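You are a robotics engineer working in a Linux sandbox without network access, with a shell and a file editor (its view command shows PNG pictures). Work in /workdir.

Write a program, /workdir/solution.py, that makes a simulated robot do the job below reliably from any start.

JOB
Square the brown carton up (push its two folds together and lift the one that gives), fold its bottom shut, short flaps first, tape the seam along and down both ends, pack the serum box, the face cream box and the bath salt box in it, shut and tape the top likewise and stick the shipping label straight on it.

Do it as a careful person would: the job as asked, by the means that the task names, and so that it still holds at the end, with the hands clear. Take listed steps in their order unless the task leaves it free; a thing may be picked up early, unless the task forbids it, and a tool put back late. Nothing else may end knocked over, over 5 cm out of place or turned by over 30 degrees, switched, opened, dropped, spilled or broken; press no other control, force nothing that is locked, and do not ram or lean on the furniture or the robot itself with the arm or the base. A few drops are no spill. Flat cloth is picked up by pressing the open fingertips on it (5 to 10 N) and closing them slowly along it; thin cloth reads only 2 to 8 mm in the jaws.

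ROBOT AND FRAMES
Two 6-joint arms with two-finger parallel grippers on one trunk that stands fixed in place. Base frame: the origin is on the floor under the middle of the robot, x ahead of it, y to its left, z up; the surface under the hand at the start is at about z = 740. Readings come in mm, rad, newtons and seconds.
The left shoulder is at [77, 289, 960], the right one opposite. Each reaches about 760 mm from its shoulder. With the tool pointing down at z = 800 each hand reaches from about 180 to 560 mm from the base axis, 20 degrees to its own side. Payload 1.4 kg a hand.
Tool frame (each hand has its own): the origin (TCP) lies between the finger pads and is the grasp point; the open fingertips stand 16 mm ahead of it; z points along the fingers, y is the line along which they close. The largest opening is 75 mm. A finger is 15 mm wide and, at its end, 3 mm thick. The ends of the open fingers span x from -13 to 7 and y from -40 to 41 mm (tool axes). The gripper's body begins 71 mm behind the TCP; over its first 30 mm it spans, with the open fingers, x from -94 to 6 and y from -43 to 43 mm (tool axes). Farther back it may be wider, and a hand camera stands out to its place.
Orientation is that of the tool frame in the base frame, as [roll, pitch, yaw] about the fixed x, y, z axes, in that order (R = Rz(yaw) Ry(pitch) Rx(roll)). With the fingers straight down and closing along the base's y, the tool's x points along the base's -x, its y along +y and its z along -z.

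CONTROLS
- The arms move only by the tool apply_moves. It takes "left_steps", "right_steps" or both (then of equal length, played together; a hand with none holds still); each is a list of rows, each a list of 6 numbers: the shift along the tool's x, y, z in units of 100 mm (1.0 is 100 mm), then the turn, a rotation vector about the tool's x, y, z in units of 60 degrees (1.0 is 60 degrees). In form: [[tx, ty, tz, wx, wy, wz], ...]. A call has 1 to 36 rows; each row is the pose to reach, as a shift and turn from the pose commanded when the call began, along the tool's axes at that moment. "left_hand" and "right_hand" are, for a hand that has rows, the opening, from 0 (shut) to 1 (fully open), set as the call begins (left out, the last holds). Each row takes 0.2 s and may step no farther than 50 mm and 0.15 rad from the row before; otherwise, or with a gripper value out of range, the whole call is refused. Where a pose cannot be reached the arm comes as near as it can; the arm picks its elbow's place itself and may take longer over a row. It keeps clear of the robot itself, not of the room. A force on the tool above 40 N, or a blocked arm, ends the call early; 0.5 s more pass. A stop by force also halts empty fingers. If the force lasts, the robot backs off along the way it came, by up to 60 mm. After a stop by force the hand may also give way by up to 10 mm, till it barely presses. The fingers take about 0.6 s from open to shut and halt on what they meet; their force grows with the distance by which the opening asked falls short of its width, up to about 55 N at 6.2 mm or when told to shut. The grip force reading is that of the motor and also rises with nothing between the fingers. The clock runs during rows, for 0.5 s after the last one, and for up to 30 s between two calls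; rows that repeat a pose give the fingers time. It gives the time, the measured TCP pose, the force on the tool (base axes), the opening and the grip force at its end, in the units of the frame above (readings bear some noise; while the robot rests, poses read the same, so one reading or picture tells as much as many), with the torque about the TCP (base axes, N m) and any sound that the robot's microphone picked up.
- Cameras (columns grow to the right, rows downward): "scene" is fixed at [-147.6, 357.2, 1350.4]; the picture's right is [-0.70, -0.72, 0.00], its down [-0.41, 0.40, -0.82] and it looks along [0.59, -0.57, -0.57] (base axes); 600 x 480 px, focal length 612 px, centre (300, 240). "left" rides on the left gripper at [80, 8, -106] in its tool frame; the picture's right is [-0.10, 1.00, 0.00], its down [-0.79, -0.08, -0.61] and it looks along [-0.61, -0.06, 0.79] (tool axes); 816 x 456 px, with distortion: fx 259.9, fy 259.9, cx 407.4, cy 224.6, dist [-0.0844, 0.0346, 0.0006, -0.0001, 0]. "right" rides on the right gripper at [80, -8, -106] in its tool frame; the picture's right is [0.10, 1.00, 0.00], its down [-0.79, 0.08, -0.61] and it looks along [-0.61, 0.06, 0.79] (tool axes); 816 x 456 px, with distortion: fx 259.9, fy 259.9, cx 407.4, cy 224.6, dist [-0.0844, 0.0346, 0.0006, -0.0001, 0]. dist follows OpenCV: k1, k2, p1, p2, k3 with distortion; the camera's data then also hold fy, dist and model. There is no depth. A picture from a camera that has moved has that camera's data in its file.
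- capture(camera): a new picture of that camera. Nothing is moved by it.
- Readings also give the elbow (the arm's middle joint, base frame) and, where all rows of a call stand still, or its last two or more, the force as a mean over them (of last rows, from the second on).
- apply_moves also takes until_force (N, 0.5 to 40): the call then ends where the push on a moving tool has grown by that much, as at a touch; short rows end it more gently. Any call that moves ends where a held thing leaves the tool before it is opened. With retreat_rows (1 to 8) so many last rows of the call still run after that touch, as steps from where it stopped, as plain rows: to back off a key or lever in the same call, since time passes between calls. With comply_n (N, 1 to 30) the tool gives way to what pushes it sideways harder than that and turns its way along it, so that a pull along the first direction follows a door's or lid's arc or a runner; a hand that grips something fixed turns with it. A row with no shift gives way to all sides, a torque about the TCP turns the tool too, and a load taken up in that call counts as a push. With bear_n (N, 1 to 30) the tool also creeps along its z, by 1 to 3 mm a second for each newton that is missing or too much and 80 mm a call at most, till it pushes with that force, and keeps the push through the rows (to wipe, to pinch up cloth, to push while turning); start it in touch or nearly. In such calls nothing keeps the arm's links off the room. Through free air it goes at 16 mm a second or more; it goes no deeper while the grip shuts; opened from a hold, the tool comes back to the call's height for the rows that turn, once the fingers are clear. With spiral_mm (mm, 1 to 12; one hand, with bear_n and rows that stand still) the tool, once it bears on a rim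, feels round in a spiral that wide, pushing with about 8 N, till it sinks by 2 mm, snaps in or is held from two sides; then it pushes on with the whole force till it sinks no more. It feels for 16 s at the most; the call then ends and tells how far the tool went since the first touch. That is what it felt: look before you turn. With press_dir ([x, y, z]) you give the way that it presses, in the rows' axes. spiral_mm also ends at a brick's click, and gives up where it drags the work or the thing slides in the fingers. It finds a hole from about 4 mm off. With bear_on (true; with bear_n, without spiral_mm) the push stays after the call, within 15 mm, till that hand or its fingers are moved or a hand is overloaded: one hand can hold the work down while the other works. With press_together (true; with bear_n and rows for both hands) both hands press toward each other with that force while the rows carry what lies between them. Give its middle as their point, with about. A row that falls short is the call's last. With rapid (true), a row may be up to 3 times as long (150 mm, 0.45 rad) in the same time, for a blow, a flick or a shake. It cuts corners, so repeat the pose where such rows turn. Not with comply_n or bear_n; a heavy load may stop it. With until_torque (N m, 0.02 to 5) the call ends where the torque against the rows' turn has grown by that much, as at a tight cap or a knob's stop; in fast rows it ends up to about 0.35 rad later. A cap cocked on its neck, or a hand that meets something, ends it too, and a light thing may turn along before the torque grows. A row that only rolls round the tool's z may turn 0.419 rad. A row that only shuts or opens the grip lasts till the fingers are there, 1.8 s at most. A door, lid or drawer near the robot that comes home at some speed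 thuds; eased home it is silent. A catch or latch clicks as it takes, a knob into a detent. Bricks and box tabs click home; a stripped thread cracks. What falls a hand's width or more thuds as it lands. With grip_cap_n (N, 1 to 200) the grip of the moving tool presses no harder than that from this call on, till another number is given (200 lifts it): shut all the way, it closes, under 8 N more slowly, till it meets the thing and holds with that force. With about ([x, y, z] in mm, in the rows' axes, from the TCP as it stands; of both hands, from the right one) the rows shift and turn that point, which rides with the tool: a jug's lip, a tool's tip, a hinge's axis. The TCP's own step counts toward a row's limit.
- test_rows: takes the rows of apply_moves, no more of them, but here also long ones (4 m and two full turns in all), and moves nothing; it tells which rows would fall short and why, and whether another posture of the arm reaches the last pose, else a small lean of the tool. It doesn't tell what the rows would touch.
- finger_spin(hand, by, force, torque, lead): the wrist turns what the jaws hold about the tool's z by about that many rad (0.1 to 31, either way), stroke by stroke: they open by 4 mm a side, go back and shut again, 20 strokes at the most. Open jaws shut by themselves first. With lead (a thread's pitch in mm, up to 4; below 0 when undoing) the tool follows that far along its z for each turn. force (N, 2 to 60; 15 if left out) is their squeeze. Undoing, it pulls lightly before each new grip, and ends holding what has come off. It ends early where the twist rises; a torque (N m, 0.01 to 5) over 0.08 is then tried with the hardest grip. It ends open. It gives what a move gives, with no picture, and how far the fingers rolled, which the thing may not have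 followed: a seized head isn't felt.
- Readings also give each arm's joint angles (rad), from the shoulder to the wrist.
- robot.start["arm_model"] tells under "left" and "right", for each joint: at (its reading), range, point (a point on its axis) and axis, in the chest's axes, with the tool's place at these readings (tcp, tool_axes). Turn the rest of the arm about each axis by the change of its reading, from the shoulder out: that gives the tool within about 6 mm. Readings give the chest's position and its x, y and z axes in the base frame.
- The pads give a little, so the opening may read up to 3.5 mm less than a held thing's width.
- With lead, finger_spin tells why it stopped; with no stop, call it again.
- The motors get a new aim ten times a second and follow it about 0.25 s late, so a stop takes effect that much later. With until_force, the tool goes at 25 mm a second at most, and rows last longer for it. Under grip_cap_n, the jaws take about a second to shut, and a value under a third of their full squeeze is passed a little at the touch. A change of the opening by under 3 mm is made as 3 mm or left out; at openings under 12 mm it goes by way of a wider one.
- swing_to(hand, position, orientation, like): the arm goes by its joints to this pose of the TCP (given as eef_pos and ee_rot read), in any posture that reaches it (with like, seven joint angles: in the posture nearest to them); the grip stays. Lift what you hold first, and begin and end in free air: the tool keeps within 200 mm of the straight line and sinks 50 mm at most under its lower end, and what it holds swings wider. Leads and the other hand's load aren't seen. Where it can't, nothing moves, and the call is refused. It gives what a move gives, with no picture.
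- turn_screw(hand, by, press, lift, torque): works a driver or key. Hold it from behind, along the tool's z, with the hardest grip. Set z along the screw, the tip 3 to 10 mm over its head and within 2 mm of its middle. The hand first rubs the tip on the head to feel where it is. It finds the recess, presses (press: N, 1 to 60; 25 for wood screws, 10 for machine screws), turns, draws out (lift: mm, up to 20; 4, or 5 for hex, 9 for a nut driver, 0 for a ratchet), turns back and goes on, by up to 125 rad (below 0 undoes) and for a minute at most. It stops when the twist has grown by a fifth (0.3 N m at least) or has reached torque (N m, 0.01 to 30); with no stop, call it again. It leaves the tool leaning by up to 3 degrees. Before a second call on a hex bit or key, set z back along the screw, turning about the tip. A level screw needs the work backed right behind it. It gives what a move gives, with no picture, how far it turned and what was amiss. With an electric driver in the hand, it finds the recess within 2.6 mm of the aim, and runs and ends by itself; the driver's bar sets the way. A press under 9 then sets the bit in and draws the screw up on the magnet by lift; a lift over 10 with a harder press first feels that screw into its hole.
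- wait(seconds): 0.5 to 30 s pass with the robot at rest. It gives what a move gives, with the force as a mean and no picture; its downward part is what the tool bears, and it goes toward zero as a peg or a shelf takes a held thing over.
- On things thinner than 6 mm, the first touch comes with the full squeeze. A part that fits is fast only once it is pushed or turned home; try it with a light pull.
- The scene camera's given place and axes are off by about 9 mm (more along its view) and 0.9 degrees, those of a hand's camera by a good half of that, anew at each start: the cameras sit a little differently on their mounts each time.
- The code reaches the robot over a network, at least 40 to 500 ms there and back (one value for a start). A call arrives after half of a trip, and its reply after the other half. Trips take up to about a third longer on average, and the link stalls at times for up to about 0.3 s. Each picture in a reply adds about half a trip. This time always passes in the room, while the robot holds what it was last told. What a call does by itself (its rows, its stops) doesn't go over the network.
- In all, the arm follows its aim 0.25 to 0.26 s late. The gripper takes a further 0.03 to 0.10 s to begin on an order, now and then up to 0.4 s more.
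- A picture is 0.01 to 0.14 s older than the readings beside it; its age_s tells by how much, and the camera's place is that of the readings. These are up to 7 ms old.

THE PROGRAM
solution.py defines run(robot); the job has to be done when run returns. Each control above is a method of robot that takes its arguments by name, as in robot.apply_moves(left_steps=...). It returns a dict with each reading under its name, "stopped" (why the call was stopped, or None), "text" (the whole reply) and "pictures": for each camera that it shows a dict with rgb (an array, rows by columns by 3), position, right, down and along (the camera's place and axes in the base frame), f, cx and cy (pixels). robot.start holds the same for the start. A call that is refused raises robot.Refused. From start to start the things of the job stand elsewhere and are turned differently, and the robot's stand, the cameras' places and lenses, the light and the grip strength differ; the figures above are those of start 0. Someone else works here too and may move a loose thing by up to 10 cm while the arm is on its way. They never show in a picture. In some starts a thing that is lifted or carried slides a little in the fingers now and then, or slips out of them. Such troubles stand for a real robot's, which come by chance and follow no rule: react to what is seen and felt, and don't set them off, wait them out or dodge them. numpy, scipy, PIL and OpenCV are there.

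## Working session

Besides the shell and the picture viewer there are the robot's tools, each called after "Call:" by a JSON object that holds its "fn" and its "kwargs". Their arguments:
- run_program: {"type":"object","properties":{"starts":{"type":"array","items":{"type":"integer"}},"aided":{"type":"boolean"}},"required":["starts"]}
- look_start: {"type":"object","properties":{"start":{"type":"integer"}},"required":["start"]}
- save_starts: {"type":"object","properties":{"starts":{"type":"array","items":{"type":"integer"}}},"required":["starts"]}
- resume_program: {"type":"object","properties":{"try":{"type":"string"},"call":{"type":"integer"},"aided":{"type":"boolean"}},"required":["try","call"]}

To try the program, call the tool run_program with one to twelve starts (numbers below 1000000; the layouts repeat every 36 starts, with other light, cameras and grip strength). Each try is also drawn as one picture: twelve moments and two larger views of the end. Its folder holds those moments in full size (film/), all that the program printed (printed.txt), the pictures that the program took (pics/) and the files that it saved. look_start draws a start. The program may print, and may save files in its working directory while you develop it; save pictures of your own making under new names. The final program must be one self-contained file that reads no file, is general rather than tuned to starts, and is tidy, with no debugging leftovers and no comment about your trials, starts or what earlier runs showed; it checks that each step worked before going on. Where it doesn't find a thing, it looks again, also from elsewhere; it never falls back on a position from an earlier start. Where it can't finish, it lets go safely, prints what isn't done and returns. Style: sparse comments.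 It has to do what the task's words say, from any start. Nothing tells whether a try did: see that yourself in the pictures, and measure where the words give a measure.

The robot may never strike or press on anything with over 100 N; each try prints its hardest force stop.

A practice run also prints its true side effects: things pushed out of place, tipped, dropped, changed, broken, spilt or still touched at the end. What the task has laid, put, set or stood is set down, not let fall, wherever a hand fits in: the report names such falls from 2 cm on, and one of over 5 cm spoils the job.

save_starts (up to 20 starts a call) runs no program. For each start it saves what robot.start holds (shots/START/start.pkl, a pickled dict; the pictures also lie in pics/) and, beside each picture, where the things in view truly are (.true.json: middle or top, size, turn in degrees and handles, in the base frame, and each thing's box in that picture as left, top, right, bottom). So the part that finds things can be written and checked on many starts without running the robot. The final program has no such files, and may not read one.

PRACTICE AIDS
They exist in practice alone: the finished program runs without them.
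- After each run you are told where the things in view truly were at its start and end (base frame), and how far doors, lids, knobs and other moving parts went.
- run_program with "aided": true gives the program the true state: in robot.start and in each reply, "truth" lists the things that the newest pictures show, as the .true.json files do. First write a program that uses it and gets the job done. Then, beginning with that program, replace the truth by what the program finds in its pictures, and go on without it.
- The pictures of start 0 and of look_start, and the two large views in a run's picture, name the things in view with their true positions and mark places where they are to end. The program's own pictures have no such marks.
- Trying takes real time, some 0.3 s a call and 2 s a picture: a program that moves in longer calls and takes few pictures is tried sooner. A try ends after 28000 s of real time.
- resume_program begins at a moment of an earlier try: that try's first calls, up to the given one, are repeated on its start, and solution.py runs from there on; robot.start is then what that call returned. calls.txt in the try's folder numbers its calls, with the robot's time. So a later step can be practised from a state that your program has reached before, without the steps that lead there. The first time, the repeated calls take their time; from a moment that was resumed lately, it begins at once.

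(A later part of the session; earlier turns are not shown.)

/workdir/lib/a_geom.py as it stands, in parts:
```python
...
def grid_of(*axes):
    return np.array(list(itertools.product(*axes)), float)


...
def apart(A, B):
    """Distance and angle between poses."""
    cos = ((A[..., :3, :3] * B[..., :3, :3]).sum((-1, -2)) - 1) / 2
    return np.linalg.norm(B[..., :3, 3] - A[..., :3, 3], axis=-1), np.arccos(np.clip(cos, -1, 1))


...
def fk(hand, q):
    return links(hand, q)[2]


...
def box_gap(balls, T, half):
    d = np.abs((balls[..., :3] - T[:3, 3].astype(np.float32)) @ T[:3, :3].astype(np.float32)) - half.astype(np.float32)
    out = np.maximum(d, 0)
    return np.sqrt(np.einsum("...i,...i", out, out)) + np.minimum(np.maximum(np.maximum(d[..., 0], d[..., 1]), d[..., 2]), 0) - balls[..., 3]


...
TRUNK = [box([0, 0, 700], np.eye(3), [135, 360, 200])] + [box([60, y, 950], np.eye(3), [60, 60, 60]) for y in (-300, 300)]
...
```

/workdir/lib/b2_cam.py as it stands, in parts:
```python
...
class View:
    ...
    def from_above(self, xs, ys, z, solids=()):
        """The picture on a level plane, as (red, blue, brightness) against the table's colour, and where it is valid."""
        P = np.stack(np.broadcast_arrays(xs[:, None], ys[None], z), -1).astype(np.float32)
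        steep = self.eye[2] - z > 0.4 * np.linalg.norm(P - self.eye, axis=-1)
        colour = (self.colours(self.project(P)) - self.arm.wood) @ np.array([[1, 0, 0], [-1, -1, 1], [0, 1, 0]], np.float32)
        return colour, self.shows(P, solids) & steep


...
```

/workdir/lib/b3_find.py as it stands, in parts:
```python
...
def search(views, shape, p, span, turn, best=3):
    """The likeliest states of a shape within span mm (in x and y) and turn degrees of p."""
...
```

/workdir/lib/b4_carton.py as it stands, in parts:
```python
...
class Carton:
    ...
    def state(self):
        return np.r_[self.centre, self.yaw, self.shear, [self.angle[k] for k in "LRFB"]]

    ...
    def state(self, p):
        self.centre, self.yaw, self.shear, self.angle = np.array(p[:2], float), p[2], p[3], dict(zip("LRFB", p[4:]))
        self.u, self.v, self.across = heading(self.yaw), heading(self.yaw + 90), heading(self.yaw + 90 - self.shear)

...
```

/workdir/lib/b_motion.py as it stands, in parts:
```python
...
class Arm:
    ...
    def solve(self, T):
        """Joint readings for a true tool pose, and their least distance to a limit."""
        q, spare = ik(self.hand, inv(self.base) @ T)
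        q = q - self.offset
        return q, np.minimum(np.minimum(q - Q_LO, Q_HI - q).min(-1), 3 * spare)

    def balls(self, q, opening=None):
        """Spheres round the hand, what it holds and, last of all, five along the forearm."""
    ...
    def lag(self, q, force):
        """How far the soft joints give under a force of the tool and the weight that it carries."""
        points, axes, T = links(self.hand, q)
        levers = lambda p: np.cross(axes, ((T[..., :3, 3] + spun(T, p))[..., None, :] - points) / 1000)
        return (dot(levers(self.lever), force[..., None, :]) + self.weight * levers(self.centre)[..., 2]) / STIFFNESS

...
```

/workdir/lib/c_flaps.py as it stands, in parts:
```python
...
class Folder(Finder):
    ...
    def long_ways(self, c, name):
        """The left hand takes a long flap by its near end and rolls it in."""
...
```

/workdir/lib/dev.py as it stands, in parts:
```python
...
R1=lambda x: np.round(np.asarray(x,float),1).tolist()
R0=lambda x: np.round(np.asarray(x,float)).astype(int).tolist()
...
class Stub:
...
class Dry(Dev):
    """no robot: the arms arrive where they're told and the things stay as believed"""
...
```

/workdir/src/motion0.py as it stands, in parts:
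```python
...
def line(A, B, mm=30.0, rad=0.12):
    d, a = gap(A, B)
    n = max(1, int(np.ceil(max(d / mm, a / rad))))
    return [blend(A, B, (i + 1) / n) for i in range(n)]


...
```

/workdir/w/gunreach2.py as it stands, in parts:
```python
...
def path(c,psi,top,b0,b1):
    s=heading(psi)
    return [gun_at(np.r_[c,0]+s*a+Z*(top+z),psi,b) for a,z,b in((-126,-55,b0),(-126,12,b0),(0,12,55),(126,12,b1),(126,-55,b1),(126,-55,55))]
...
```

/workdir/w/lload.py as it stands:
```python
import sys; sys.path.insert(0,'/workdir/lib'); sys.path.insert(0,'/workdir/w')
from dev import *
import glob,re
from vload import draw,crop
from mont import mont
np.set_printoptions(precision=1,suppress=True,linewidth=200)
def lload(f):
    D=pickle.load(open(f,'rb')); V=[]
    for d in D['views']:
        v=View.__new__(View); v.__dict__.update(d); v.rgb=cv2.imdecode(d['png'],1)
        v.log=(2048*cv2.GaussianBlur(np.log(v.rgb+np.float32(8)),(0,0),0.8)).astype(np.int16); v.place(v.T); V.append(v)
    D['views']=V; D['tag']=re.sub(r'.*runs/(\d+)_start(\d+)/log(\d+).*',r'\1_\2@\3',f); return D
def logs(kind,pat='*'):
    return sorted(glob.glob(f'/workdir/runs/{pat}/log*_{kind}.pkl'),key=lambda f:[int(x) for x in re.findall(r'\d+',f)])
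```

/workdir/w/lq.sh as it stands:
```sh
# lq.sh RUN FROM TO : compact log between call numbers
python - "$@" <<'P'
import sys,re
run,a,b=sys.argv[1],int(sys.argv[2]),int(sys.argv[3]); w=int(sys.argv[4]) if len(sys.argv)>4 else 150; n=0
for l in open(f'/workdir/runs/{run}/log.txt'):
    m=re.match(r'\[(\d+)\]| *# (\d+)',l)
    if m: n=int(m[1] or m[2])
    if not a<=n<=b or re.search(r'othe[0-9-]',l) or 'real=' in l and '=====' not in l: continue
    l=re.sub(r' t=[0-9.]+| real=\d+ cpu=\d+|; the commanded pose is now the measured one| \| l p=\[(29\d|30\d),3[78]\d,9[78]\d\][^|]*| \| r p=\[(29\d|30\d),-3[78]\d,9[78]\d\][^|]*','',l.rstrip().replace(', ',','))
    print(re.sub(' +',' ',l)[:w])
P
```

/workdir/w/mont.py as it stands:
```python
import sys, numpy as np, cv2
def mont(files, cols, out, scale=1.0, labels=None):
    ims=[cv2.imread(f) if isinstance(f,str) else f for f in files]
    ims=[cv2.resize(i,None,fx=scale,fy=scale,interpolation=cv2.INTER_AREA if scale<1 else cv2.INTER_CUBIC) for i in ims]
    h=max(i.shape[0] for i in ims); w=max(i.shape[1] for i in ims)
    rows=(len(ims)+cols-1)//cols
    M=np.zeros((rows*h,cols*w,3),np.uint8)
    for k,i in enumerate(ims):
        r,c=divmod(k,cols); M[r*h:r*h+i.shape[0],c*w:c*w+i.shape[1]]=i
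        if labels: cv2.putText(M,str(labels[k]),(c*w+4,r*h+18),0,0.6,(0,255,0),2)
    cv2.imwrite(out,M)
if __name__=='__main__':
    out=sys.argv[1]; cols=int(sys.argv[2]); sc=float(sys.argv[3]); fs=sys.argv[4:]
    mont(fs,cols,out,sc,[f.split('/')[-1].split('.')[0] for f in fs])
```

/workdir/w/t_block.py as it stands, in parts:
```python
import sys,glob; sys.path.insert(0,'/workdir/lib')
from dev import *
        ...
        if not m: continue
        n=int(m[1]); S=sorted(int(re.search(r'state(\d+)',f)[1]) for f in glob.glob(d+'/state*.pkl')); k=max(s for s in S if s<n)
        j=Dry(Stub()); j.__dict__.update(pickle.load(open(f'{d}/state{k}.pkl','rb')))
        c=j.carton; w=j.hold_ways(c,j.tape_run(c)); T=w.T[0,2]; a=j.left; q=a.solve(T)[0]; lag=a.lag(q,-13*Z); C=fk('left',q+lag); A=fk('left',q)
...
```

```bash
cd /workdir/w; cat > t_wall.py <<'E'
from lload import *
ims=[];lab=[]
for f in logs('survey','089*'):
    D=lload(f); V=D['views']; xs,ys=np.arange(150,900,4.0),np.arange(-1100,-500,4.0)
    tiles=[v.from_above(xs,ys,TABLE) for v in V]
    n=sum(t[1] for t in tiles); c=sum(t[0]*t[1][...,None] for t in tiles)/np.maximum(n,1)[...,None]
    im=np.clip(np.stack([128+300*c[...,1],128+100*c[...,2],128+300*c[...,0]],-1),0,255).astype(np.uint8)*(n>0)[...,None]
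    im=np.ascontiguousarray(im[::-1,::-1].astype(np.uint8))
    for y in range(-1100,-500,100): cv2.line(im,(len(ys)-1-(y+1100)//4,0),(len(ys)-1-(y+1100)//4,25),(0,0,255))
    ims.append(im); lab.append(D['tag'][4:-3]+' e%d'%D['edge'])
mont(ims,6,'a.png',1.4,lab)
E
python t_wall.py
```

```text
(no output)
```

View /workdir/w/a.png

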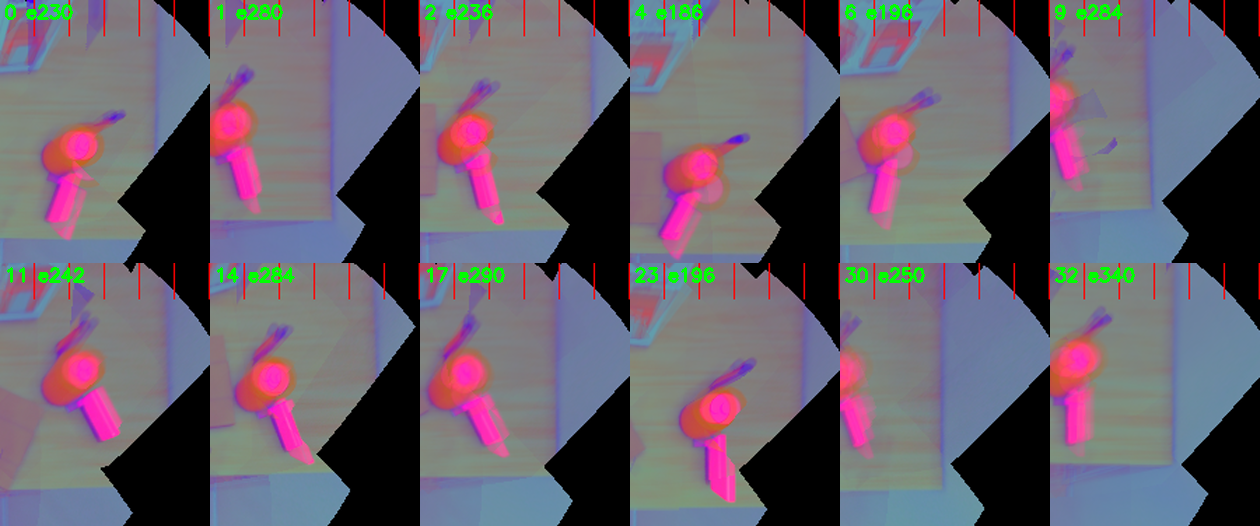

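```bash
cd /workdir; for s in 6 9 11 14 17; do echo "## $s"; grep -E "roller|RETRY|TAPE|beside|# " runs/089_start$s/log.txt | grep -A9 "beside" | sed -E 's/ t=[0-9.]+//; s/, /,/g; s/heard: //g; s/\| r p.*//; s/; the comm.*//' | grep -v "^--" | awk '/beside/{k=0} {k++} k<=8' | cut -c1-100 | grep -vE "roller 1[0-9][0-9] |^ *#.*snap"; done
```

```text
## 6
[208] beside | l p=[454,-149,926] e=[0,2,-5]/1 W=[0,1,-12] o=0.0 
[210] rip,rip,rip,rip roller -142 2 -12 beta 37 skew 0 0 F [0,-1,0]
[211] rip roller -124 -3 -10 beta 36 skew -1 0 F [5,0,-1]
[212] rip roller -124 0 -78 beta 38 skew -1 -1 F [6,1,-2]
[213]  roller -170 1 28 beta 61 skew 0 -1 F [1,1,-1]
    RETRY the tape is not cut
[224] TAPE [1.0,1.0,0.0]
[422] beside | l p=[453,-150,851] e=[0,2,-6]/1 W=[0,0,-11] o=0.0 
[424] rip,rip,rip,rip,rip roller -140 1 -14 beta 38 skew 0 0 F [0,0,0]
[425] rip roller -124 -5 -11 beta 36 skew -1 0 F [6,1,-2]
[426] rip,snap,rip roller -125 0 -75 beta 37 skew 0 0 F [7,1,-2]
[427] snap roller -171 2 28 beta 61 skew 0 -1 F [0,0,0]
[437] TAPE [0.86,1.0,0.17]
## 9
[198] beside | l p=[470,-116,927] e=[-1,1,-5]/1 W=[0,0,-12] o=0.0 
[200] rip,rip,rip,rip roller -142 0 -12 beta 38 skew 0 0 F [1,1,0]
[201] rip roller -120 -8 -11 beta 35 skew -1 1 F [3,0,0]
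[202] rip roller -119 0 -77 beta 37 skew 0 0 F [6,1,-1]
[203]  roller -165 1 25 beta 60 skew 0 -1 F [0,-1,0]
    RETRY the tape is not cut
[214] TAPE [0.95,nan,0.0]
## 11
[313] beside | l p=[476,-129,925] e=[-1,0,-5]/1 W=[0,2,-12] o=0.0 
[315] rip,rip,rip,rip roller -139 2 -14 beta 37 skew 0 0 F [0,-1,0]
[316] rip roller -124 -3 -11 beta 36 skew -1 0 F [5,0,-1]
[317] rip roller -124 1 -75 beta 37 skew -1 -1 F [6,1,-2]
[318]  roller -168 1 25 beta 60 skew 0 -1 F [-1,-1,1]
    RETRY the tape is not cut
[329] TAPE [0.81,1.0,0.0]
[376] beside | l p=[481,-117,925] e=[-1,0,-4]/1 W=[0,1,-12] o=0.0 
[378] rip,rip,rip,rip roller -139 1 -13 beta 37 skew 0 0 F [0,0,0]
[379] rip roller -121 -5 -10 beta 36 skew -1 0 F [6,1,-2]
[380] rip roller -121 1 -77 beta 37 skew -1 -1 F [6,1,-2]
[381]  roller -166 1 29 beta 60 skew 0 -1 F [1,0,-1]
    RETRY the tape is not cut
[392] TAPE [1.0,1.0,0.0]
[628] beside | l p=[471,-120,851] e=[-1,3,-5]/1 W=[0,-1,-11] o=0.0 
[630] rip,rip,rip,rip roller -140 0 -14 beta 37 skew 0 0 F [-1,-1,1]
[631] rip roller -127 -4 -12 beta 36 skew -1 0 F [6,1,-1]
[632] rip,snap,rip roller -127 -2 -78 beta 37 skew 0 0 F [6,0,-1]
[633] snap roller -172 1 28 beta 60 skew 0 0 F [0,0,0]
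[643] TAPE [0.81,0.33,0.67]
[660] beside | l p=[470,-121,851] e=[0,2,-5]/1 W=[0,0,-11] o=0.0 
[662] rip,rip,rip,rip,rip roller -139 0 -13 beta 37 skew 0 0 F [0,0,0]
[663] rip roller -124 -5 -12 beta 36 skew -1 1 F [5,1,-1]
[664] rip,snap,rip roller -125 -1 -78 beta 37 skew 0 0 F [6,1,-1]
[665] snap roller -168 1 26 beta 60 skew 0 -1 F [0,-1,0]
[675] TAPE [0.83,0.83,0.67]
[692] beside | l p=[471,-122,850] e=[-1,2,-6]/0 W=[0,1,-12] o=0.0 
[694] rip,rip,rip,rip roller -137 1 -12 beta 37 skew 0 0 F [0,0,0]
[695] rip roller -121 -7 -14 beta 35 skew -1 1 F [5,1,-1]
[696] rip,snap,rip roller -122 -1 -80 beta 37 skew 0 0 F [5,0,-1]
[697] snap roller -166 2 26 beta 60 skew 0 -1 F [0,-1,0]
[707] TAPE [0.81,0.5,1.0]
## 14
[328] beside | l p=[477,-122,926] e=[-1,2,-6]/1 W=[0,0,-11] o=0.0 
[330] rip,rip,rip,rip roller -140 -1 -14 beta 37 skew 0 0 F [0,0,0]
[331] rip roller -123 -8 -11 beta 35 skew -1 1 F [6,2,-1]
[332] rip roller -119 -4 -77 beta 36 skew -1 0 F [5,1,-1]
[333] snap roller -168 2 29 beta 60 skew 0 -1 F [0,0,-1]
[343] TAPE [0.82,1.0,0.0]
## 17
[234] beside | l p=[473,-129,926] e=[0,1,-6]/1 W=[0,0,-11] o=0.0 
[236] rip,rip,rip,rip roller -143 0 -13 beta 37 skew 0 0 F [1,0,0]
[237] rip roller -122 -8 -11 beta 35 skew -1 1 F [4,0,-1]
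[238] rip roller -122 -2 -77 beta 37 skew -1 0 F [6,1,-1]
[239]  roller -168 2 29 beta 61 skew 0 -1 F [0,0,-1]
    RETRY the tape is not cut
[250] TAPE [0.86,1.0,0.0]
```

```bash
cd /workdir/w; cat t_ends.py; python t_ends.py '089*/log*_tape.pkl'
```

```text
from lload import *
def wall_image(v,c,s):
    vs,ds=np.arange(-80,80,.5),np.arange(-25,100,.5)
    P=c.point(0,0)+np.where(ds>0,114,114+ds)[:,None,None]*s*c.u+vs[None,:,None]*c.v-np.maximum(ds,0)[:,None,None]*Z
    im=pick_pixels(v.rgb,v.project(P))[...,::-1].copy(); im[~v.shows(P,c.model(c.state)[1])]//=4
    for d in range(0,100,10): im[int((d+25)*2),:12 if d%50 else 30]=255
    return cv2.convertScaleAbs(im,alpha=1.4)
if __name__=='__main__':
    ims=[];lab=[]
    for f in [f for p in sys.argv[1:] for f in (glob.glob('/workdir/runs/'+p) if 'pkl' in p else logs('tape',p))]:
        D=lload(f); c=Sealed(D['p'],D['carton'].rim)
        for s in (-1,1):
            v=max(D['views'],key=lambda v:s*unit(v.eye-c.point(114*s,0,-30))@c.u); ims.append(wall_image(v,c,s)[::2,::2] if 'half' in os.environ else wall_image(v,c,s)); lab.append(D['tag'][4:]+' '+'LR'[s>0])
    mont(ims,8 if 'half' in os.environ else 4,'a.png',1.0,lab)
```

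View /workdir/w/a.png

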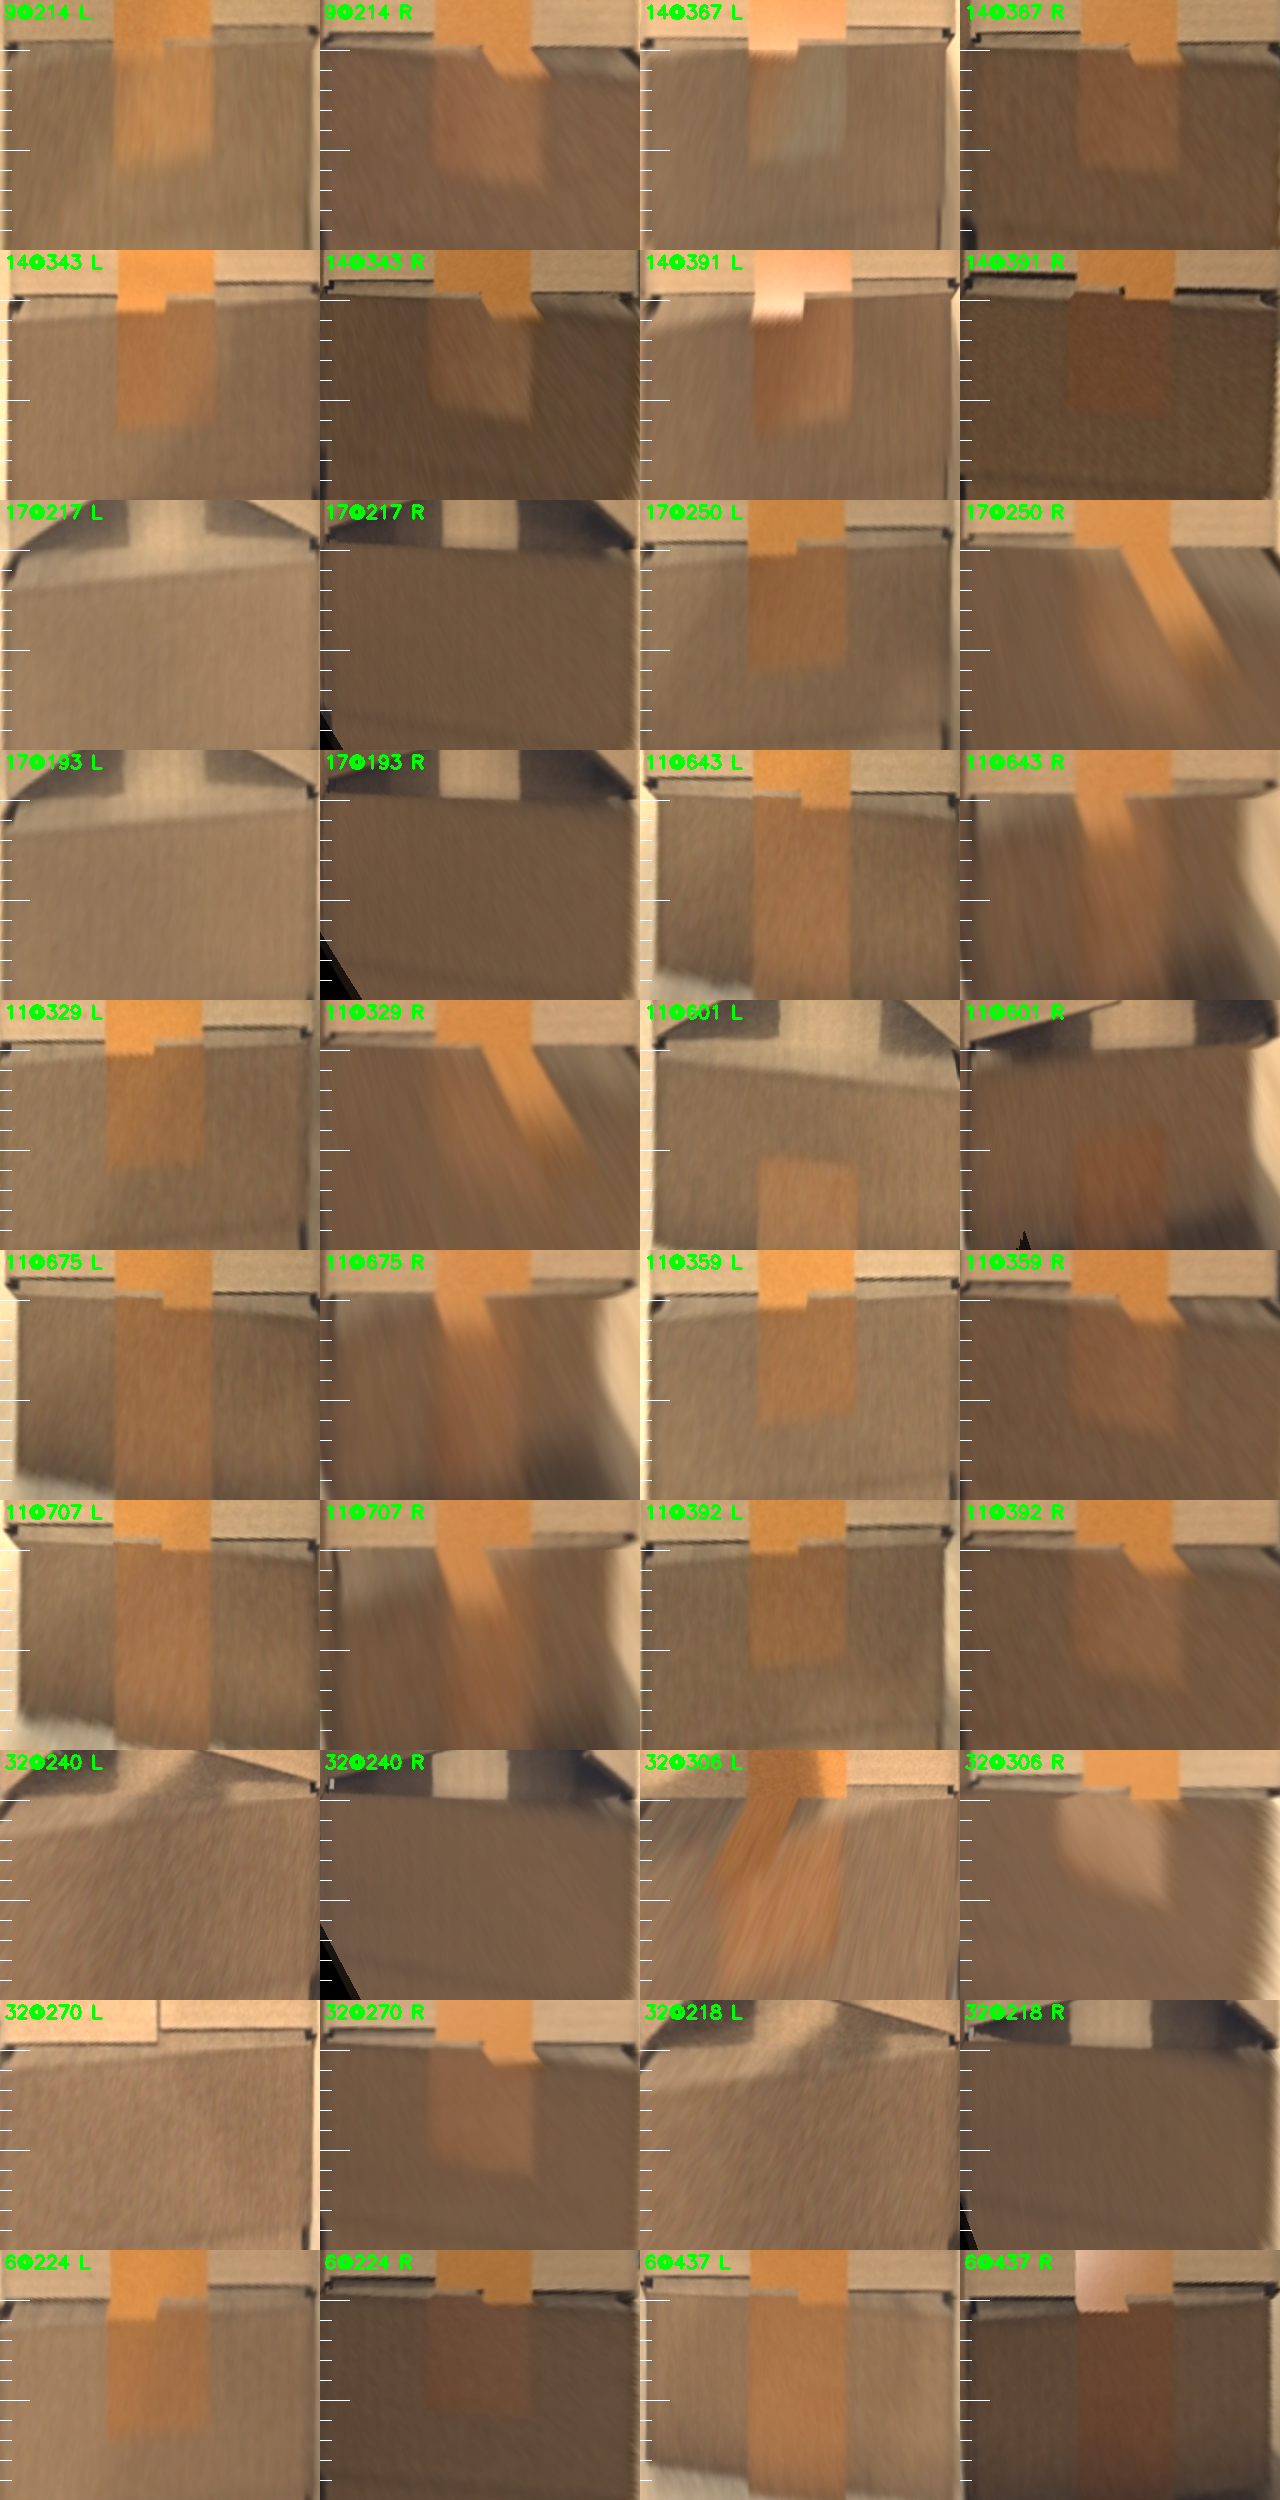

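```bash
cd /workdir; for s in 6 9 11 14 17; do echo "## $s"; grep -A5 "not cut" runs/089_start$s/log.txt | grep -E "#|not cut" | cut -c1-120; done; bash w/lq.sh 089_start14 343 392 | grep -vE "^ way|roller|^ pair"; bash w/lq.sh 089_start11 329 360 | grep -vE "^ way|^ pair" | tail -12
```

```text
## 6
    RETRY the tape is not cut
   # 216  heard: snap
## 9
    RETRY the tape is not cut
   # 206  heard: snap
## 11
    RETRY the tape is not cut
   # 321  heard: snap
    RETRY the tape is not cut
   # 384  heard: snap
## 14
## 17
    RETRY the tape is not cut
   # 242  heard: snap
[343] track Sealed [466,-210,-46,0,90,90,90,90] err [0,0,-1,-2,-1,0,0,0] 0.59 141 1
[343] TAPE [0.82,1.0,0.0]
[345] spot gun 50 [353,-728,10] err [4,-3,1] [0.75,42.0,0.54]
[347] gun gripped| r p=[301,-755,761] e=[-1,0,-1]/0 W=[0,0,0] o=21.8
[350] confirm [3,1,0] 0.56 40 true [-1,3,0]
[351] halfway | l p=[399,-149,933] e=[-13,10,-16]/5 W=[1,-1,-6] o=75.0 | r p=[304,-755,839] e=[3,0,-3]/1 W=[-1,0,0] o=21.8
[352] held | l p=[397,-153,929] e=[-14,6,-5]/3 W=[2,-1,-14] o=27.0 | r p=[304,-755,839] e=[3,-1,-3]/0 W=[-1,0,0] o=21.8
 RETRY the tape does not take
[367] track Sealed [426,-152,-47,0,90,90,90,90] err [0,-1,0,-2,-1,0,0,0] 0.63 132 1
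[367] TAPE [0.73,0.0,0.0]
[369] spot gun 50 [352,-728,10] err [3,-4,0] [0.74,35.0,0.47]
[371] gun gripped| r p=[301,-753,761] e=[1,1,-1]/0 W=[0,0,0] o=21.8
[374] confirm [4,-1,0] 0.67 38 true [0,2,0]
[375] halfway | l p=[362,-83,935] e=[-13,15,-16]/5 W=[1,-1,-5] o=75.0 | r p=[302,-754,840] e=[2,0,-2]/0 W=[-1,0,1] o=21.8
[376] held | l p=[359,-87,932] e=[-16,10,-3]/4 W=[2,-2,-15] o=26.9 | r p=[302,-754,840] e=[2,0,-2]/0 W=[-1,0,1] o=21.8
 RETRY the tape does not take
 # 382 heard: crack,thud,thud
[391] track Sealed [383,-88,-47,0,90,90,90,90] err [1,-1,1,-2,-1,0,0,0] 0.64 146 1
[391] TAPE [0.95,0.67,0.0]
[391] ===== turning it upright
 lying [460.0,-240.0,-65.0] 1.2
[336] confirm [5,0,0] 0.57 40 true [-2,-1,0]
[337] halfway | l p=[399,-147,935] e=[-10,10,-15]/4 W=[1,0,-6] o=75.0 | r p=[280,-744,840] e=[0,0,-2]/1 W=[0,0,0] o=21.8
[338] held | l p=[394,-152,932] e=[-15,5,-2]/3 W=[3,-2,-15] o=26.8 | r p=[280,-744,840] e=[0,0,-2]/1 W=[0,0,0] o=21.8
[340] roller 157 1 -72 beta 85 skew 0 0 F [0,0,0]
[341] roller 122 0 -68 beta 86 skew 0 0 F [-5,-1,1]
[342] heard: rip roller 122 -2 -22 beta 85 skew 0 0 F [-5,0,1]
[343] heard: rip,rip roller 50 -2 13 beta 87 skew 0 0 F [-1,0,-7]
 # 346 stopped in row 6 (left hand): the arm was blocked
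 RETRY stopped in row 6 (left hand): the arm was blocked
 # 352 heard: snap
[359] track Sealed [473,-203,-44,0,90,90,90,90] err [2,1,1,-3,-4,-6,0,0] 0.67 148 1
[359] TAPE [0.81,1.0,0.0]
```

```bash
cd /workdir; bash w/lq.sh 089_start17 250 436 | grep -vE "^ pair|confirm|^ way|spot" | cut -c1-140
```

```text
[250] track Sealed [464,-208,-43,0,90,90,90,90] err [1,-1,1,-2,0,-1,0,0] 0.65 148 1
[250] TAPE [0.86,1.0,0.0]
[250] ===== turning it upright
 lying [460.0,-210.0,-65.0] 1.2
[255] pinch | l p=[340,-157,874] e=[2,1,2]/1 W=[4,-4,-1] o=0.0 | r p=[513,-337,862] e=[0,3,-4]/1 W=[-5,2,1] o=0.0
[256] lying | l p=[405,-96,877] e=[0,-1,-1]/0 W=[2,-3,0] o=0.0 | r p=[497,-330,873] e=[-3,1,-5]/1 W=[-2,4,1] o=0.0
[260] track Lying [462,-215,-64,-2,-2,-2,-2,1] err [2,-2,0,1,-1,-2,-3,0] 0.58 130 1
[264] gripped| r p=[385,-271,937] e=[9,3,18]/4 W=[-2,-2,-3] o=3.1
[265] stands| r p=[516,-173,902] e=[-3,-3,2]/2 W=[0,1,-4] o=2.9
[270] track Carton [455,-212,-46,-3,-2,0,2,-1] err [2,-1,0,0,-1,0,0,-2] 0.73 123 1
[270] ===== packing the boxes
[275] spread | l p=[501,-150,914] e=[0,-1,-3]/0 W=[0,1,1] o=0.0 | r p=[405,-262,897] e=[0,1,0]/0 W=[0,0,0] o=0.0
[279] track Carton [452,-212,-47,-3,-1,-1,-5,-14] err [1,-1,0,-1,0,-1,0,-2] 0.65 121 1
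[283] spread | l p=[376,-126,914] e=[-1,1,-2]/0 W=[0,0,1] o=0.0 | r p=[516,-285,890] e=[-1,0,-2]/0 W=[0,0,1] o=0.0
[287] track Carton [454,-206,-44,-2,-12,-10,-5,-14] err [1,-2,0,0,-1,-1,0,-2] 0.63 147 1
 pack bath salt box r:reac-1.2,trun8.0,room1.1,into1.1 r:reac1.4,trun8.0,cart-0.2
 restow bath salt box left [390.0,35.0,330.0]
[291] grip | l p=[507,94,764] e=[-1,2,-5]/1 W=[0,0,1] o=49.4
[295] down | l p=[397,29,765] e=[-6,1,-4]/1 W=[0,0,-1] o=49.4
 pack bath salt box r:reac1.3,trun5.5,room1.3,into1.3 r:reac1.4,trun8.0,cart-0.2
[301] grip| r p=[385,33,768] e=[0,-2,-1]/0 W=[-1,0,1] o=49.1
[305] down| r p=[470,-183,781] e=[-6,0,-3]/1 W=[1,0,-1] o=49.1
[310] track Carton [456,-208,-43,-2,-15,-10,-3,-16] err [4,-3,0,0,-4,-1,2,-4] 0.58 133 1
[314] spread | l p=[499,-142,919] e=[0,0,2]/0 W=[0,0,0] o=0.0 | r p=[408,-260,897] e=[0,0,0]/0 W=[0,0,0] o=0.0
[318] track Carton [454,-211,-46,-3,-15,-11,-6,-16] err [4,-3,0,0,-4,-1,0,-2] 0.6 125 1
 pack face cream box r:reac-7.6,trun8.0,room-1.0,into0.7 r:reac0.6,trun8.0,cart0.0
 restow face cream box left [390.0,60.0,0.0]
[322] grip | l p=[465,189,773] e=[-3,0,-5]/1 W=[0,0,2] o=54.6
[326] down | l p=[387,59,772] e=[-3,-1,-6]/0 W=[0,1,0] o=54.6
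 pack face cream box r:reac1.2,trun5.4,room2.1,into1.3 r:reac1.3,trun8.0,cart0.1
[332] grip| r p=[385,58,774] e=[-3,-1,-4]/1 W=[0,0,1] o=54.6
[336] down| r p=[442,-221,793] e=[-3,-2,8]/0 W=[1,1,-6] o=54.6
[341] track Carton [454,-207,-48,-4,-11,-12,-5,-16] err [1,-2,-2,-2,0,-3,1,-3] 0.53 150 1
 pack serum box r:reac-4.3,trun6.8,room1.4,into1.3 r:reac1.4,trun7.6,cart1.2
 restow serum box left [365.0,160.0,60.0]
[345] grip | l p=[387,192,770] e=[-3,-1,-5]/1 W=[0,0,2] o=37.7
[349] down | l p=[361,161,771] e=[-4,1,-4]/1 W=[0,1,1] o=37.7
 pack serum box r:reac1.9,trun5.3,room1.8,into1.3 r:reac1.4,trun7.6,cart1.2
[355] grip| r p=[350,144,775] e=[1,3,0]/1 W=[0,0,0] o=37.2
[359] down| r p=[429,-230,819] e=[-3,-3,-4]/1 W=[0,0,0] o=37.2
[364] track Carton [455,-205,-46,-2,-11,-11,-6,-15] err [2,1,0,0,0,-1,0,-2] 0.54 142 1
[364] ===== folding its top shut
[368] in | l p=[369,-145,820] e=[5,-2,4]/1 W=[-1,0,-3] o=74.9 | r p=[511,-296,817] e=[-4,4,1]/2 W=[1,-1,-3] o=74.9
 # 369 stopped in row 1 (right hand): the held thing left the tool
[372] pinched | l p=[363,-140,816] e=[0,3,1]/1 W=[0,-1,-2] o=15.6 | r p=[517,-301,814] e=[2,-1,-2]/1 W=[0,0,-2] o=15.6
[378] track Carton [451,-208,-46,-3,96,97,-4,-14] err [0,-1,0,0,-2,-2,2,-1] 0.59 170 1
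[382] flap held | l p=[444,-69,902] e=[0,0,0]/0 W=[-1,1,1] o=2.6
 # 383 stopped in row 18 (left hand): the arm was blocked left hand out of reach,approached as far as the arm can: row 17 (row 17: the arm w
[385] creased | l p=[394,-115,871] e=[0,0,0]/0 W=[0,0,0] o=2.6
[391] track Carton [452,-208,-47,-3,99,100,-6,33] err [1,-1,0,0,1,1,0,0] 0.64 166 1
[395] flap held | l p=[412,-101,893] e=[2,0,-1]/0 W=[-2,2,1] o=2.6
 # 396 stopped in row 12 (left hand): the arm was blocked left hand out of reach,approached as far as the arm can: row 11 (row 11: the arm w
[398] creased | l p=[394,-117,869] e=[0,0,0]/0 W=[0,0,0] o=2.6
[404] track Carton [450,-209,-47,-3,98,100,-6,35] err [2,-1,-1,0,0,1,0,0] 0.64 167 1
[408] flap held | l p=[409,-103,891] e=[1,0,-2]/0 W=[-2,2,1] o=2.6
 # 409 stopped in row 12 (left hand): the arm was blocked left hand out of reach,approached as far as the arm can: row 11 (row 11: the arm w
[411] creased | l p=[393,-117,869] e=[0,0,0]/0 W=[0,0,0] o=2.6
[417] track Carton [446,-207,-47,-3,96,98,-6,35] err [1,0,0,0,-2,-1,0,-1] 0.6 166 1
[421] flap held | l p=[406,-101,892] e=[2,-1,-1]/0 W=[-3,2,1] o=2.6
 # 422 stopped in row 11 (left hand): the arm was blocked left hand out of reach,approached as far as the arm can: row 10 (row 10: the arm w
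[424] creased | l p=[390,-114,871] e=[0,0,0]/0 W=[0,0,0] o=2.6
[431] track Carton [443,-208,-47,-2,95,97,-6,34] err [0,-2,0,0,-3,-2,0,-2] 0.57 166 1
folding its top shut failed: it did not work in several tries
[431] ===== letting go
[433] ===== setting the box down
[433] ===== laying the tape gun down
[433] ===== putting the tape gun back
```

```bash
cd /workdir; grep -h "out of reach" runs/089_start*/log.txt | grep "#" | sed -E 's/; the commanded pose is now the measured one//' | cut -c1-260 | awk '{k=$0; sub(/^ *# [0-9]+/,"",k); gsub(/[0-9]+/,"N",k); if(!(k in s)){s[k]=1; print}}'; bash w/lq.sh 089_start17 378 381; bash w/lq.sh 089_start9 380 450 | grep -vE "^ pair|confirm|spot" | cut -c1-140
```

```text
   # 535  left hand out of reach, approached as far as the arm can: row 18 (row 18: the arm would meet the robot's body; short by 3.0 mm and 0.052 rad)
   # 422  left hand out of reach, approached as far as the arm can: row 6 (row 6: the arm would meet the other arm; short by 6.0 mm and 0.07 rad)
   # 546  right hand out of reach, approached as far as the arm can: row 14 (row 14: the arm would meet the robot's body; short by 17.0 mm and 0.052 rad) the right forearm leant on something, up to 5 N
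   # 549  right hand out of reach, approached as far as the arm can: row 1 (row 1: the arm would meet the robot's body; short by 14.0 mm and 0.017 rad)
   # 383 stopped in row 18 (left hand): the arm was blocked left hand out of reach, approached as far as the arm can: row 17 (row 17: the arm would meet the robot's body; short by 3.0 mm and 0.052 rad)
[378] track Carton [451,-208,-46,-3,96,97,-4,-14] err [0,-1,0,0,-2,-2,2,-1] 0.59 170 1
 way left l:reac0.8,trun0.9,flap1.9,room2.6
[380] confirm [-1,-3,-1] 0.68 22 true [0,1,0]
[381] track Carton [454,-193,-45,-1,98,100,-16,34] err [8,2,1,1,0,1,-1,1] 0.48 162 4
 way left l:reac0.7,trun0.7,flap1.1,room2.6
[386] track Carton [454,-193,-46,-2,90,99,-18,35] err [8,2,0,1,-7,0,-4,2] 0.42 153 5
[389] track Carton [451,-196,-46,-2,98,99,-16,31] err [5,-1,0,0,0,0,-1,-2] 0.48 302 1
[392] flap held | l p=[410,-89,893] e=[0,0,-1]/0 W=[0,0,0] o=2.5
 # 393 left hand out of reach,approached as far as the arm can: row 10 (row 10: the arm would meet the robot's body; short by 4.0 mm and 0.0
[395] creased | l p=[395,-103,873] e=[0,0,0]/0 W=[0,-1,-1] o=2.5
[401] track Carton [447,-201,-46,-2,101,100,-13,31] err [2,-6,0,0,3,2,2,-3] 0.48 153 3
 way left l:reac0.6,trun0.6,flap1.5,room2.6
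[406] track Carton [451,-197,-47,-2,98,101,-16,34] err [6,-1,-1,0,0,2,-1,-1] 0.5 162 1
[409] flap held | l p=[409,-92,898] e=[2,1,2]/1 W=[0,0,0] o=2.5
 # 410 left hand out of reach,approached as far as the arm can: row 10 (row 10: the arm would meet the robot's body; short by 3.0 mm and 0.0
[412] creased | l p=[393,-107,878] e=[0,0,0]/0 W=[0,-1,-1] o=2.5
 # 413 left hand out of reach,approached as far as the arm can: row 2 (row 2: the arm would meet the robot's body; short by 13.0 mm and 0.05
 RETRY a pose is out of reach
[420] track Carton [441,-196,-44,-4,95,96,-14,35] err [5,-2,-1,-1,-3,-3,0,-1] 0.46 166 5
 way left l:reac0.3,trun0.3,flap2.1,room2.6
[425] track Carton [438,-198,-44,-4,97,94,-13,34] err [2,-3,-1,-1,-1,-4,2,-2] 0.44 145 4
[428] flap held | l p=[396,-90,891] e=[4,2,-2]/0 W=[-3,2,1] o=2.7
 # 429 left hand out of reach,approached as far as the arm can: row 8 (row 8: the arm would meet the robot's body; short by 4.0 mm and 0.087
[431] creased | l p=[385,-100,881] e=[0,0,0]/0 W=[0,0,-1] o=2.6
 # 432 left hand out of reach,approached as far as the arm can: row 2 (row 2: the arm would meet the robot's body; short by 7.0 mm and 0.035
 RETRY a pose is out of reach
 TRUE lying True
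[439] track Carton [410,-117,-39,-2,-5,-5,-8,-6] err None 0.17 98 4
 TRUE lying True
[442] track Carton [338,-63,-86,-4,-24,100,-11,104] err None 0.09 196 4
 TRUE lying True
[445] track Carton [631,-48,-55,0,5,98,88,100] err None 0.12 250 4
folding its top shut failed: the carton is not to be seen
[445] ===== letting go
 # 446 heard: thud,thud
[447] ===== setting the box down
[447] ===== laying the tape gun down
[447] ===== putting the tape gun back
 way right r:reac2.4,trun8.0,room10.0
```

```bash
cd /workdir; cat > w/t_body.py <<'E'
import sys,glob; sys.path.insert(0,'/workdir/lib')
from dev import *
import b_motion; b_motion.trace=lambda *a:None
def load(run,n):
    d='/workdir/runs/'+run; S=sorted(int(re.search(r'state(\d+)',f)[1]) for f in glob.glob(d+'/state*.pkl')); k=max(s for s in S if s<=n)
    j=Dry(Stub()); j.__dict__.update(pickle.load(open(f'{d}/state{k}.pkl','rb'))); return j
if __name__=='__main__':
  for run,n,name in (('089_start17',380,'F'),('089_start17',380,'B'),('089_start9',389,'F'),('089_start9',389,'B'),('089_start32',171,'B')):
    j=load(run,n); c=j.carton; w=j.long_ways(c,name); a=j.left; print(run,name,R0(c.state),grid_of((4, 8, 12, 16, 22, 30), (1, -1))[w.index[0]],{k:R1(m[0]) for k,m in w.margins.items()})
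    for T in w.T[0][2:]:
        q=a.solve(T)[0]; o=[]
        for F in (0,7,11):
            qc=q+a.lag(q,-F*Z); B=a.balls(qc,4.0); g=[box_gap(B[:-3],*b) for b in TRUNK]; k=np.argmin([x.min() for x in g]); i=g[k].argmin()
            o.append((F,round(float(g[k][i])),int(k),int(i),R0(B[i,:3]),round(float(apart(fk('left',q),fk('left',qc))[1]),2)))
        print('  ',R0(np.degrees(q)),str(o).replace(' ',''))
E
python w/t_body.py; grep -h "creased" runs/089_start{6,11}/log.txt | cut -c1-90;  grep -B3 -h "creased" runs/089_start{6,11}/log.txt | grep "#" | cut -c1-90
```

```text
089_start17 F [451, -208, -46, -3, 96, 97, -4, -14] [ 8. -1.] {'reach': 0.8, 'trunk': 1.7, 'flap': 1.0, 'room': 2.6}
   [60, 35, 122, -59, 100, 24] [(0,61,0,36,[213,20,973],0.0),(7,47,0,36,[210,26,955],0.25),(11,39,0,36,[208,30,944],0.39)]
   [54, 40, 124, -69, 91, 48] [(0,66,0,36,[239,48,941],0.0),(7,54,0,33,[213,-65,796],0.24),(11,41,0,33,[200,-44,775],0.38)]
   [50, 48, 123, -78, 85, 67] [(0,72,0,33,[231,-97,840],0.0),(7,56,0,33,[215,-74,798],0.24),(11,45,0,33,[204,-58,776],0.38)]
   [48, 58, 120, -87, 83, 86] [(0,72,0,33,[231,-97,842],0.0),(7,60,0,33,[219,-83,800],0.23),(11,51,0,33,[210,-72,777],0.37)]
089_start17 B [451, -208, -46, -3, 96, 97, -4, -14] [4. 1.] {'reach': 0.8, 'trunk': 0.9, 'flap': 1.9, 'room': 2.6}
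   [50, 35, 128, -69, 94, -18] [(0,78,0,36,[245,69,957],0.0),(7,67,0,36,[240,75,942],0.24),(11,61,0,36,[237,79,933],0.38)]
   [57, 42, 126, -75, 102, -42] [(0,45,0,36,[221,45,929],0.0),(7,37,0,36,[217,52,914],0.23),(11,33,0,36,[214,57,906],0.36)]
   [60, 50, 123, -81, 107, -62] [(0,27,0,36,[208,31,895],0.0),(7,22,0,36,[203,40,880],0.22),(11,20,0,36,[201,45,872],0.35)]
   [62, 58, 119, -87, 109, -82] [(0,22,0,36,[203,25,856],0.0),(7,16,0,36,[197,35,842],0.21),(11,13,0,36,[194,41,834],0.34)]
089_start9 F [454, -193, -45, -1, 98, 100, -16, 34] [16. -1.] {'reach': 0.5, 'trunk': 1.3, 'flap': 0.4, 'room': 2.6}
   [61, 29, 121, -50, 100, 26] [(0,74,0,33,[233,-72,855],0.0),(7,53,0,33,[212,-33,818],0.24),(11,40,0,33,[199,-9,802],0.38)]
   [53, 35, 125, -63, 86, 48] [(0,77,0,33,[236,-68,852],0.0),(7,56,0,33,[215,-38,815],0.24),(11,43,0,33,[202,-19,797],0.38)]
   [49, 45, 125, -77, 79, 67] [(0,79,0,33,[238,-67,848],0.0),(7,62,0,33,[221,-45,812],0.23),(11,50,0,33,[209,-31,794],0.36)]
   [47, 57, 121, -91, 76, 87] [(0,80,0,33,[239,-66,844],0.0),(7,68,0,33,[227,-53,809],0.22),(11,59,0,33,[218,-43,790],0.35)]
089_start9 B [454, -193, -45, -1, 98, 100, -16, 34] [12.  1.] {'reach': 0.7, 'trunk': 0.7, 'flap': 1.1, 'room': 2.6}
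   [59, 33, 126, -64, 110, -31] [(0,70,0,36,[229,48,968],0.0),(7,58,0,36,[225,54,952],0.22),(11,51,0,36,[223,58,943],0.35)]
   [61, 37, 125, -67, 114, -39] [(0,54,0,36,[220,39,953],0.0),(7,43,0,36,[216,45,937],0.21),(11,38,0,36,[214,49,928],0.34)]
   [65, 47, 122, -77, 120, -60] [(0,24,0,36,[204,22,909],0.0),(7,19,0,36,[200,30,894],0.2),(11,17,0,36,[198,35,886],0.31)]
   [67, 58, 118, -88, 123, -80] [(0,17,0,36,[198,15,860],0.0),(7,12,0,36,[193,25,846],0.18),(11,10,0,36,[191,30,838],0.29)]
089_start32 B [449, -232, -41, 4, 103, 103, -3, -8] [4. 1.] {'reach': 2.1, 'trunk': 0.9, 'flap': 1.1, 'room': 5.5}
   [54, 26, 119, -50, 103, -17] [(0,120,0,36,[236,29,1032],0.0),(7,103,0,36,[234,33,1011],0.24),(11,93,0,36,[233,35,1000],0.38)]
   [60, 33, 117, -55, 111, -42] [(0,84,0,36,[215,1,1003],0.0),(7,67,0,36,[212,6,983],0.23),(11,58,0,36,[210,9,972],0.35)]
   [63, 40, 115, -61, 114, -62] [(0,50,0,36,[203,-14,969],0.0),(7,35,0,36,[200,-8,949],0.21),(11,27,0,36,[198,-4,938],0.34)]
   [64, 47, 114, -69, 116, -82] [(0,23,0,36,[197,-21,930],0.0),(7,14,0,36,[194,-13,911],0.21),(11,11,0,36,[192,-8,900],0.33)]
[162] t=372.7 creased | l p=[393,-168,920] e=[-1,2,-3]/2 W=[2,-1,-10] o=2.7 | r p=[301,-37
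[175] t=399.7 creased | l p=[360,-182,934] e=[0,0,0]/0 W=[0,0,0] o=2.7 | r p=[300,-380,977
[363] t=830.5 creased | l p=[394,-129,871] e=[0,0,0]/0 W=[0,0,-1] o=2.7 | r p=[299,-379,97
[376] t=854.2 creased | l p=[393,-130,870] e=[0,0,0]/0 W=[0,-1,-1] o=2.7 | r p=[302,-381,9
[389] t=887.6 creased | l p=[365,-154,844] e=[-5,0,-5]/1 W=[1,-2,-11] o=2.7 | r p=[302,-38
[277] t=615.3 creased | l p=[410,-132,920] e=[-1,1,-3]/2 W=[1,-1,-10] o=2.8 | r p=[300,-38
[290] t=639.9 creased | l p=[379,-148,931] e=[0,0,0]/0 W=[0,1,0] o=2.5 | r p=[299,-379,977
[537] t=1193.8 creased | l p=[400,-110,871] e=[0,0,0]/0 W=[0,0,-1] o=2.5 | r p=[298,-381,9
[550] t=1218.5 creased | l p=[403,-111,869] e=[0,0,0]/0 W=[0,0,-1] o=2.5 | r p=[299,-380,9
[563] t=1242.5 creased | l p=[402,-112,869] e=[0,0,0]/0 W=[0,0,-1] o=2.5 | r p=[300,-379,9
[575] t=1272.6 creased | l p=[373,-141,846] e=[-3,0,-3]/1 W=[0,0,-11] o=2.8 | r p=[299,-38
   # 173 stopped in row 20 (left hand): the arm was blocked; the commanded pose is now the
   # 361  left hand out of reach, approached as far as the arm can: row 18 (row 18: the ar
   # 374  left hand out of reach, approached as far as the arm can: row 11 (row 11: the ar
   # 288 stopped in row 19 (left hand): the arm was blocked; the commanded pose is now the
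   # 535  left hand out of reach, approached as far as the arm can: row 18 (row 18: the ar
   # 548  left hand out of reach, approached as far as the arm can: row 11 (row 11: the ar
   # 561  left hand out of reach, approached as far as the arm can: row 10 (row 10: the ar
```

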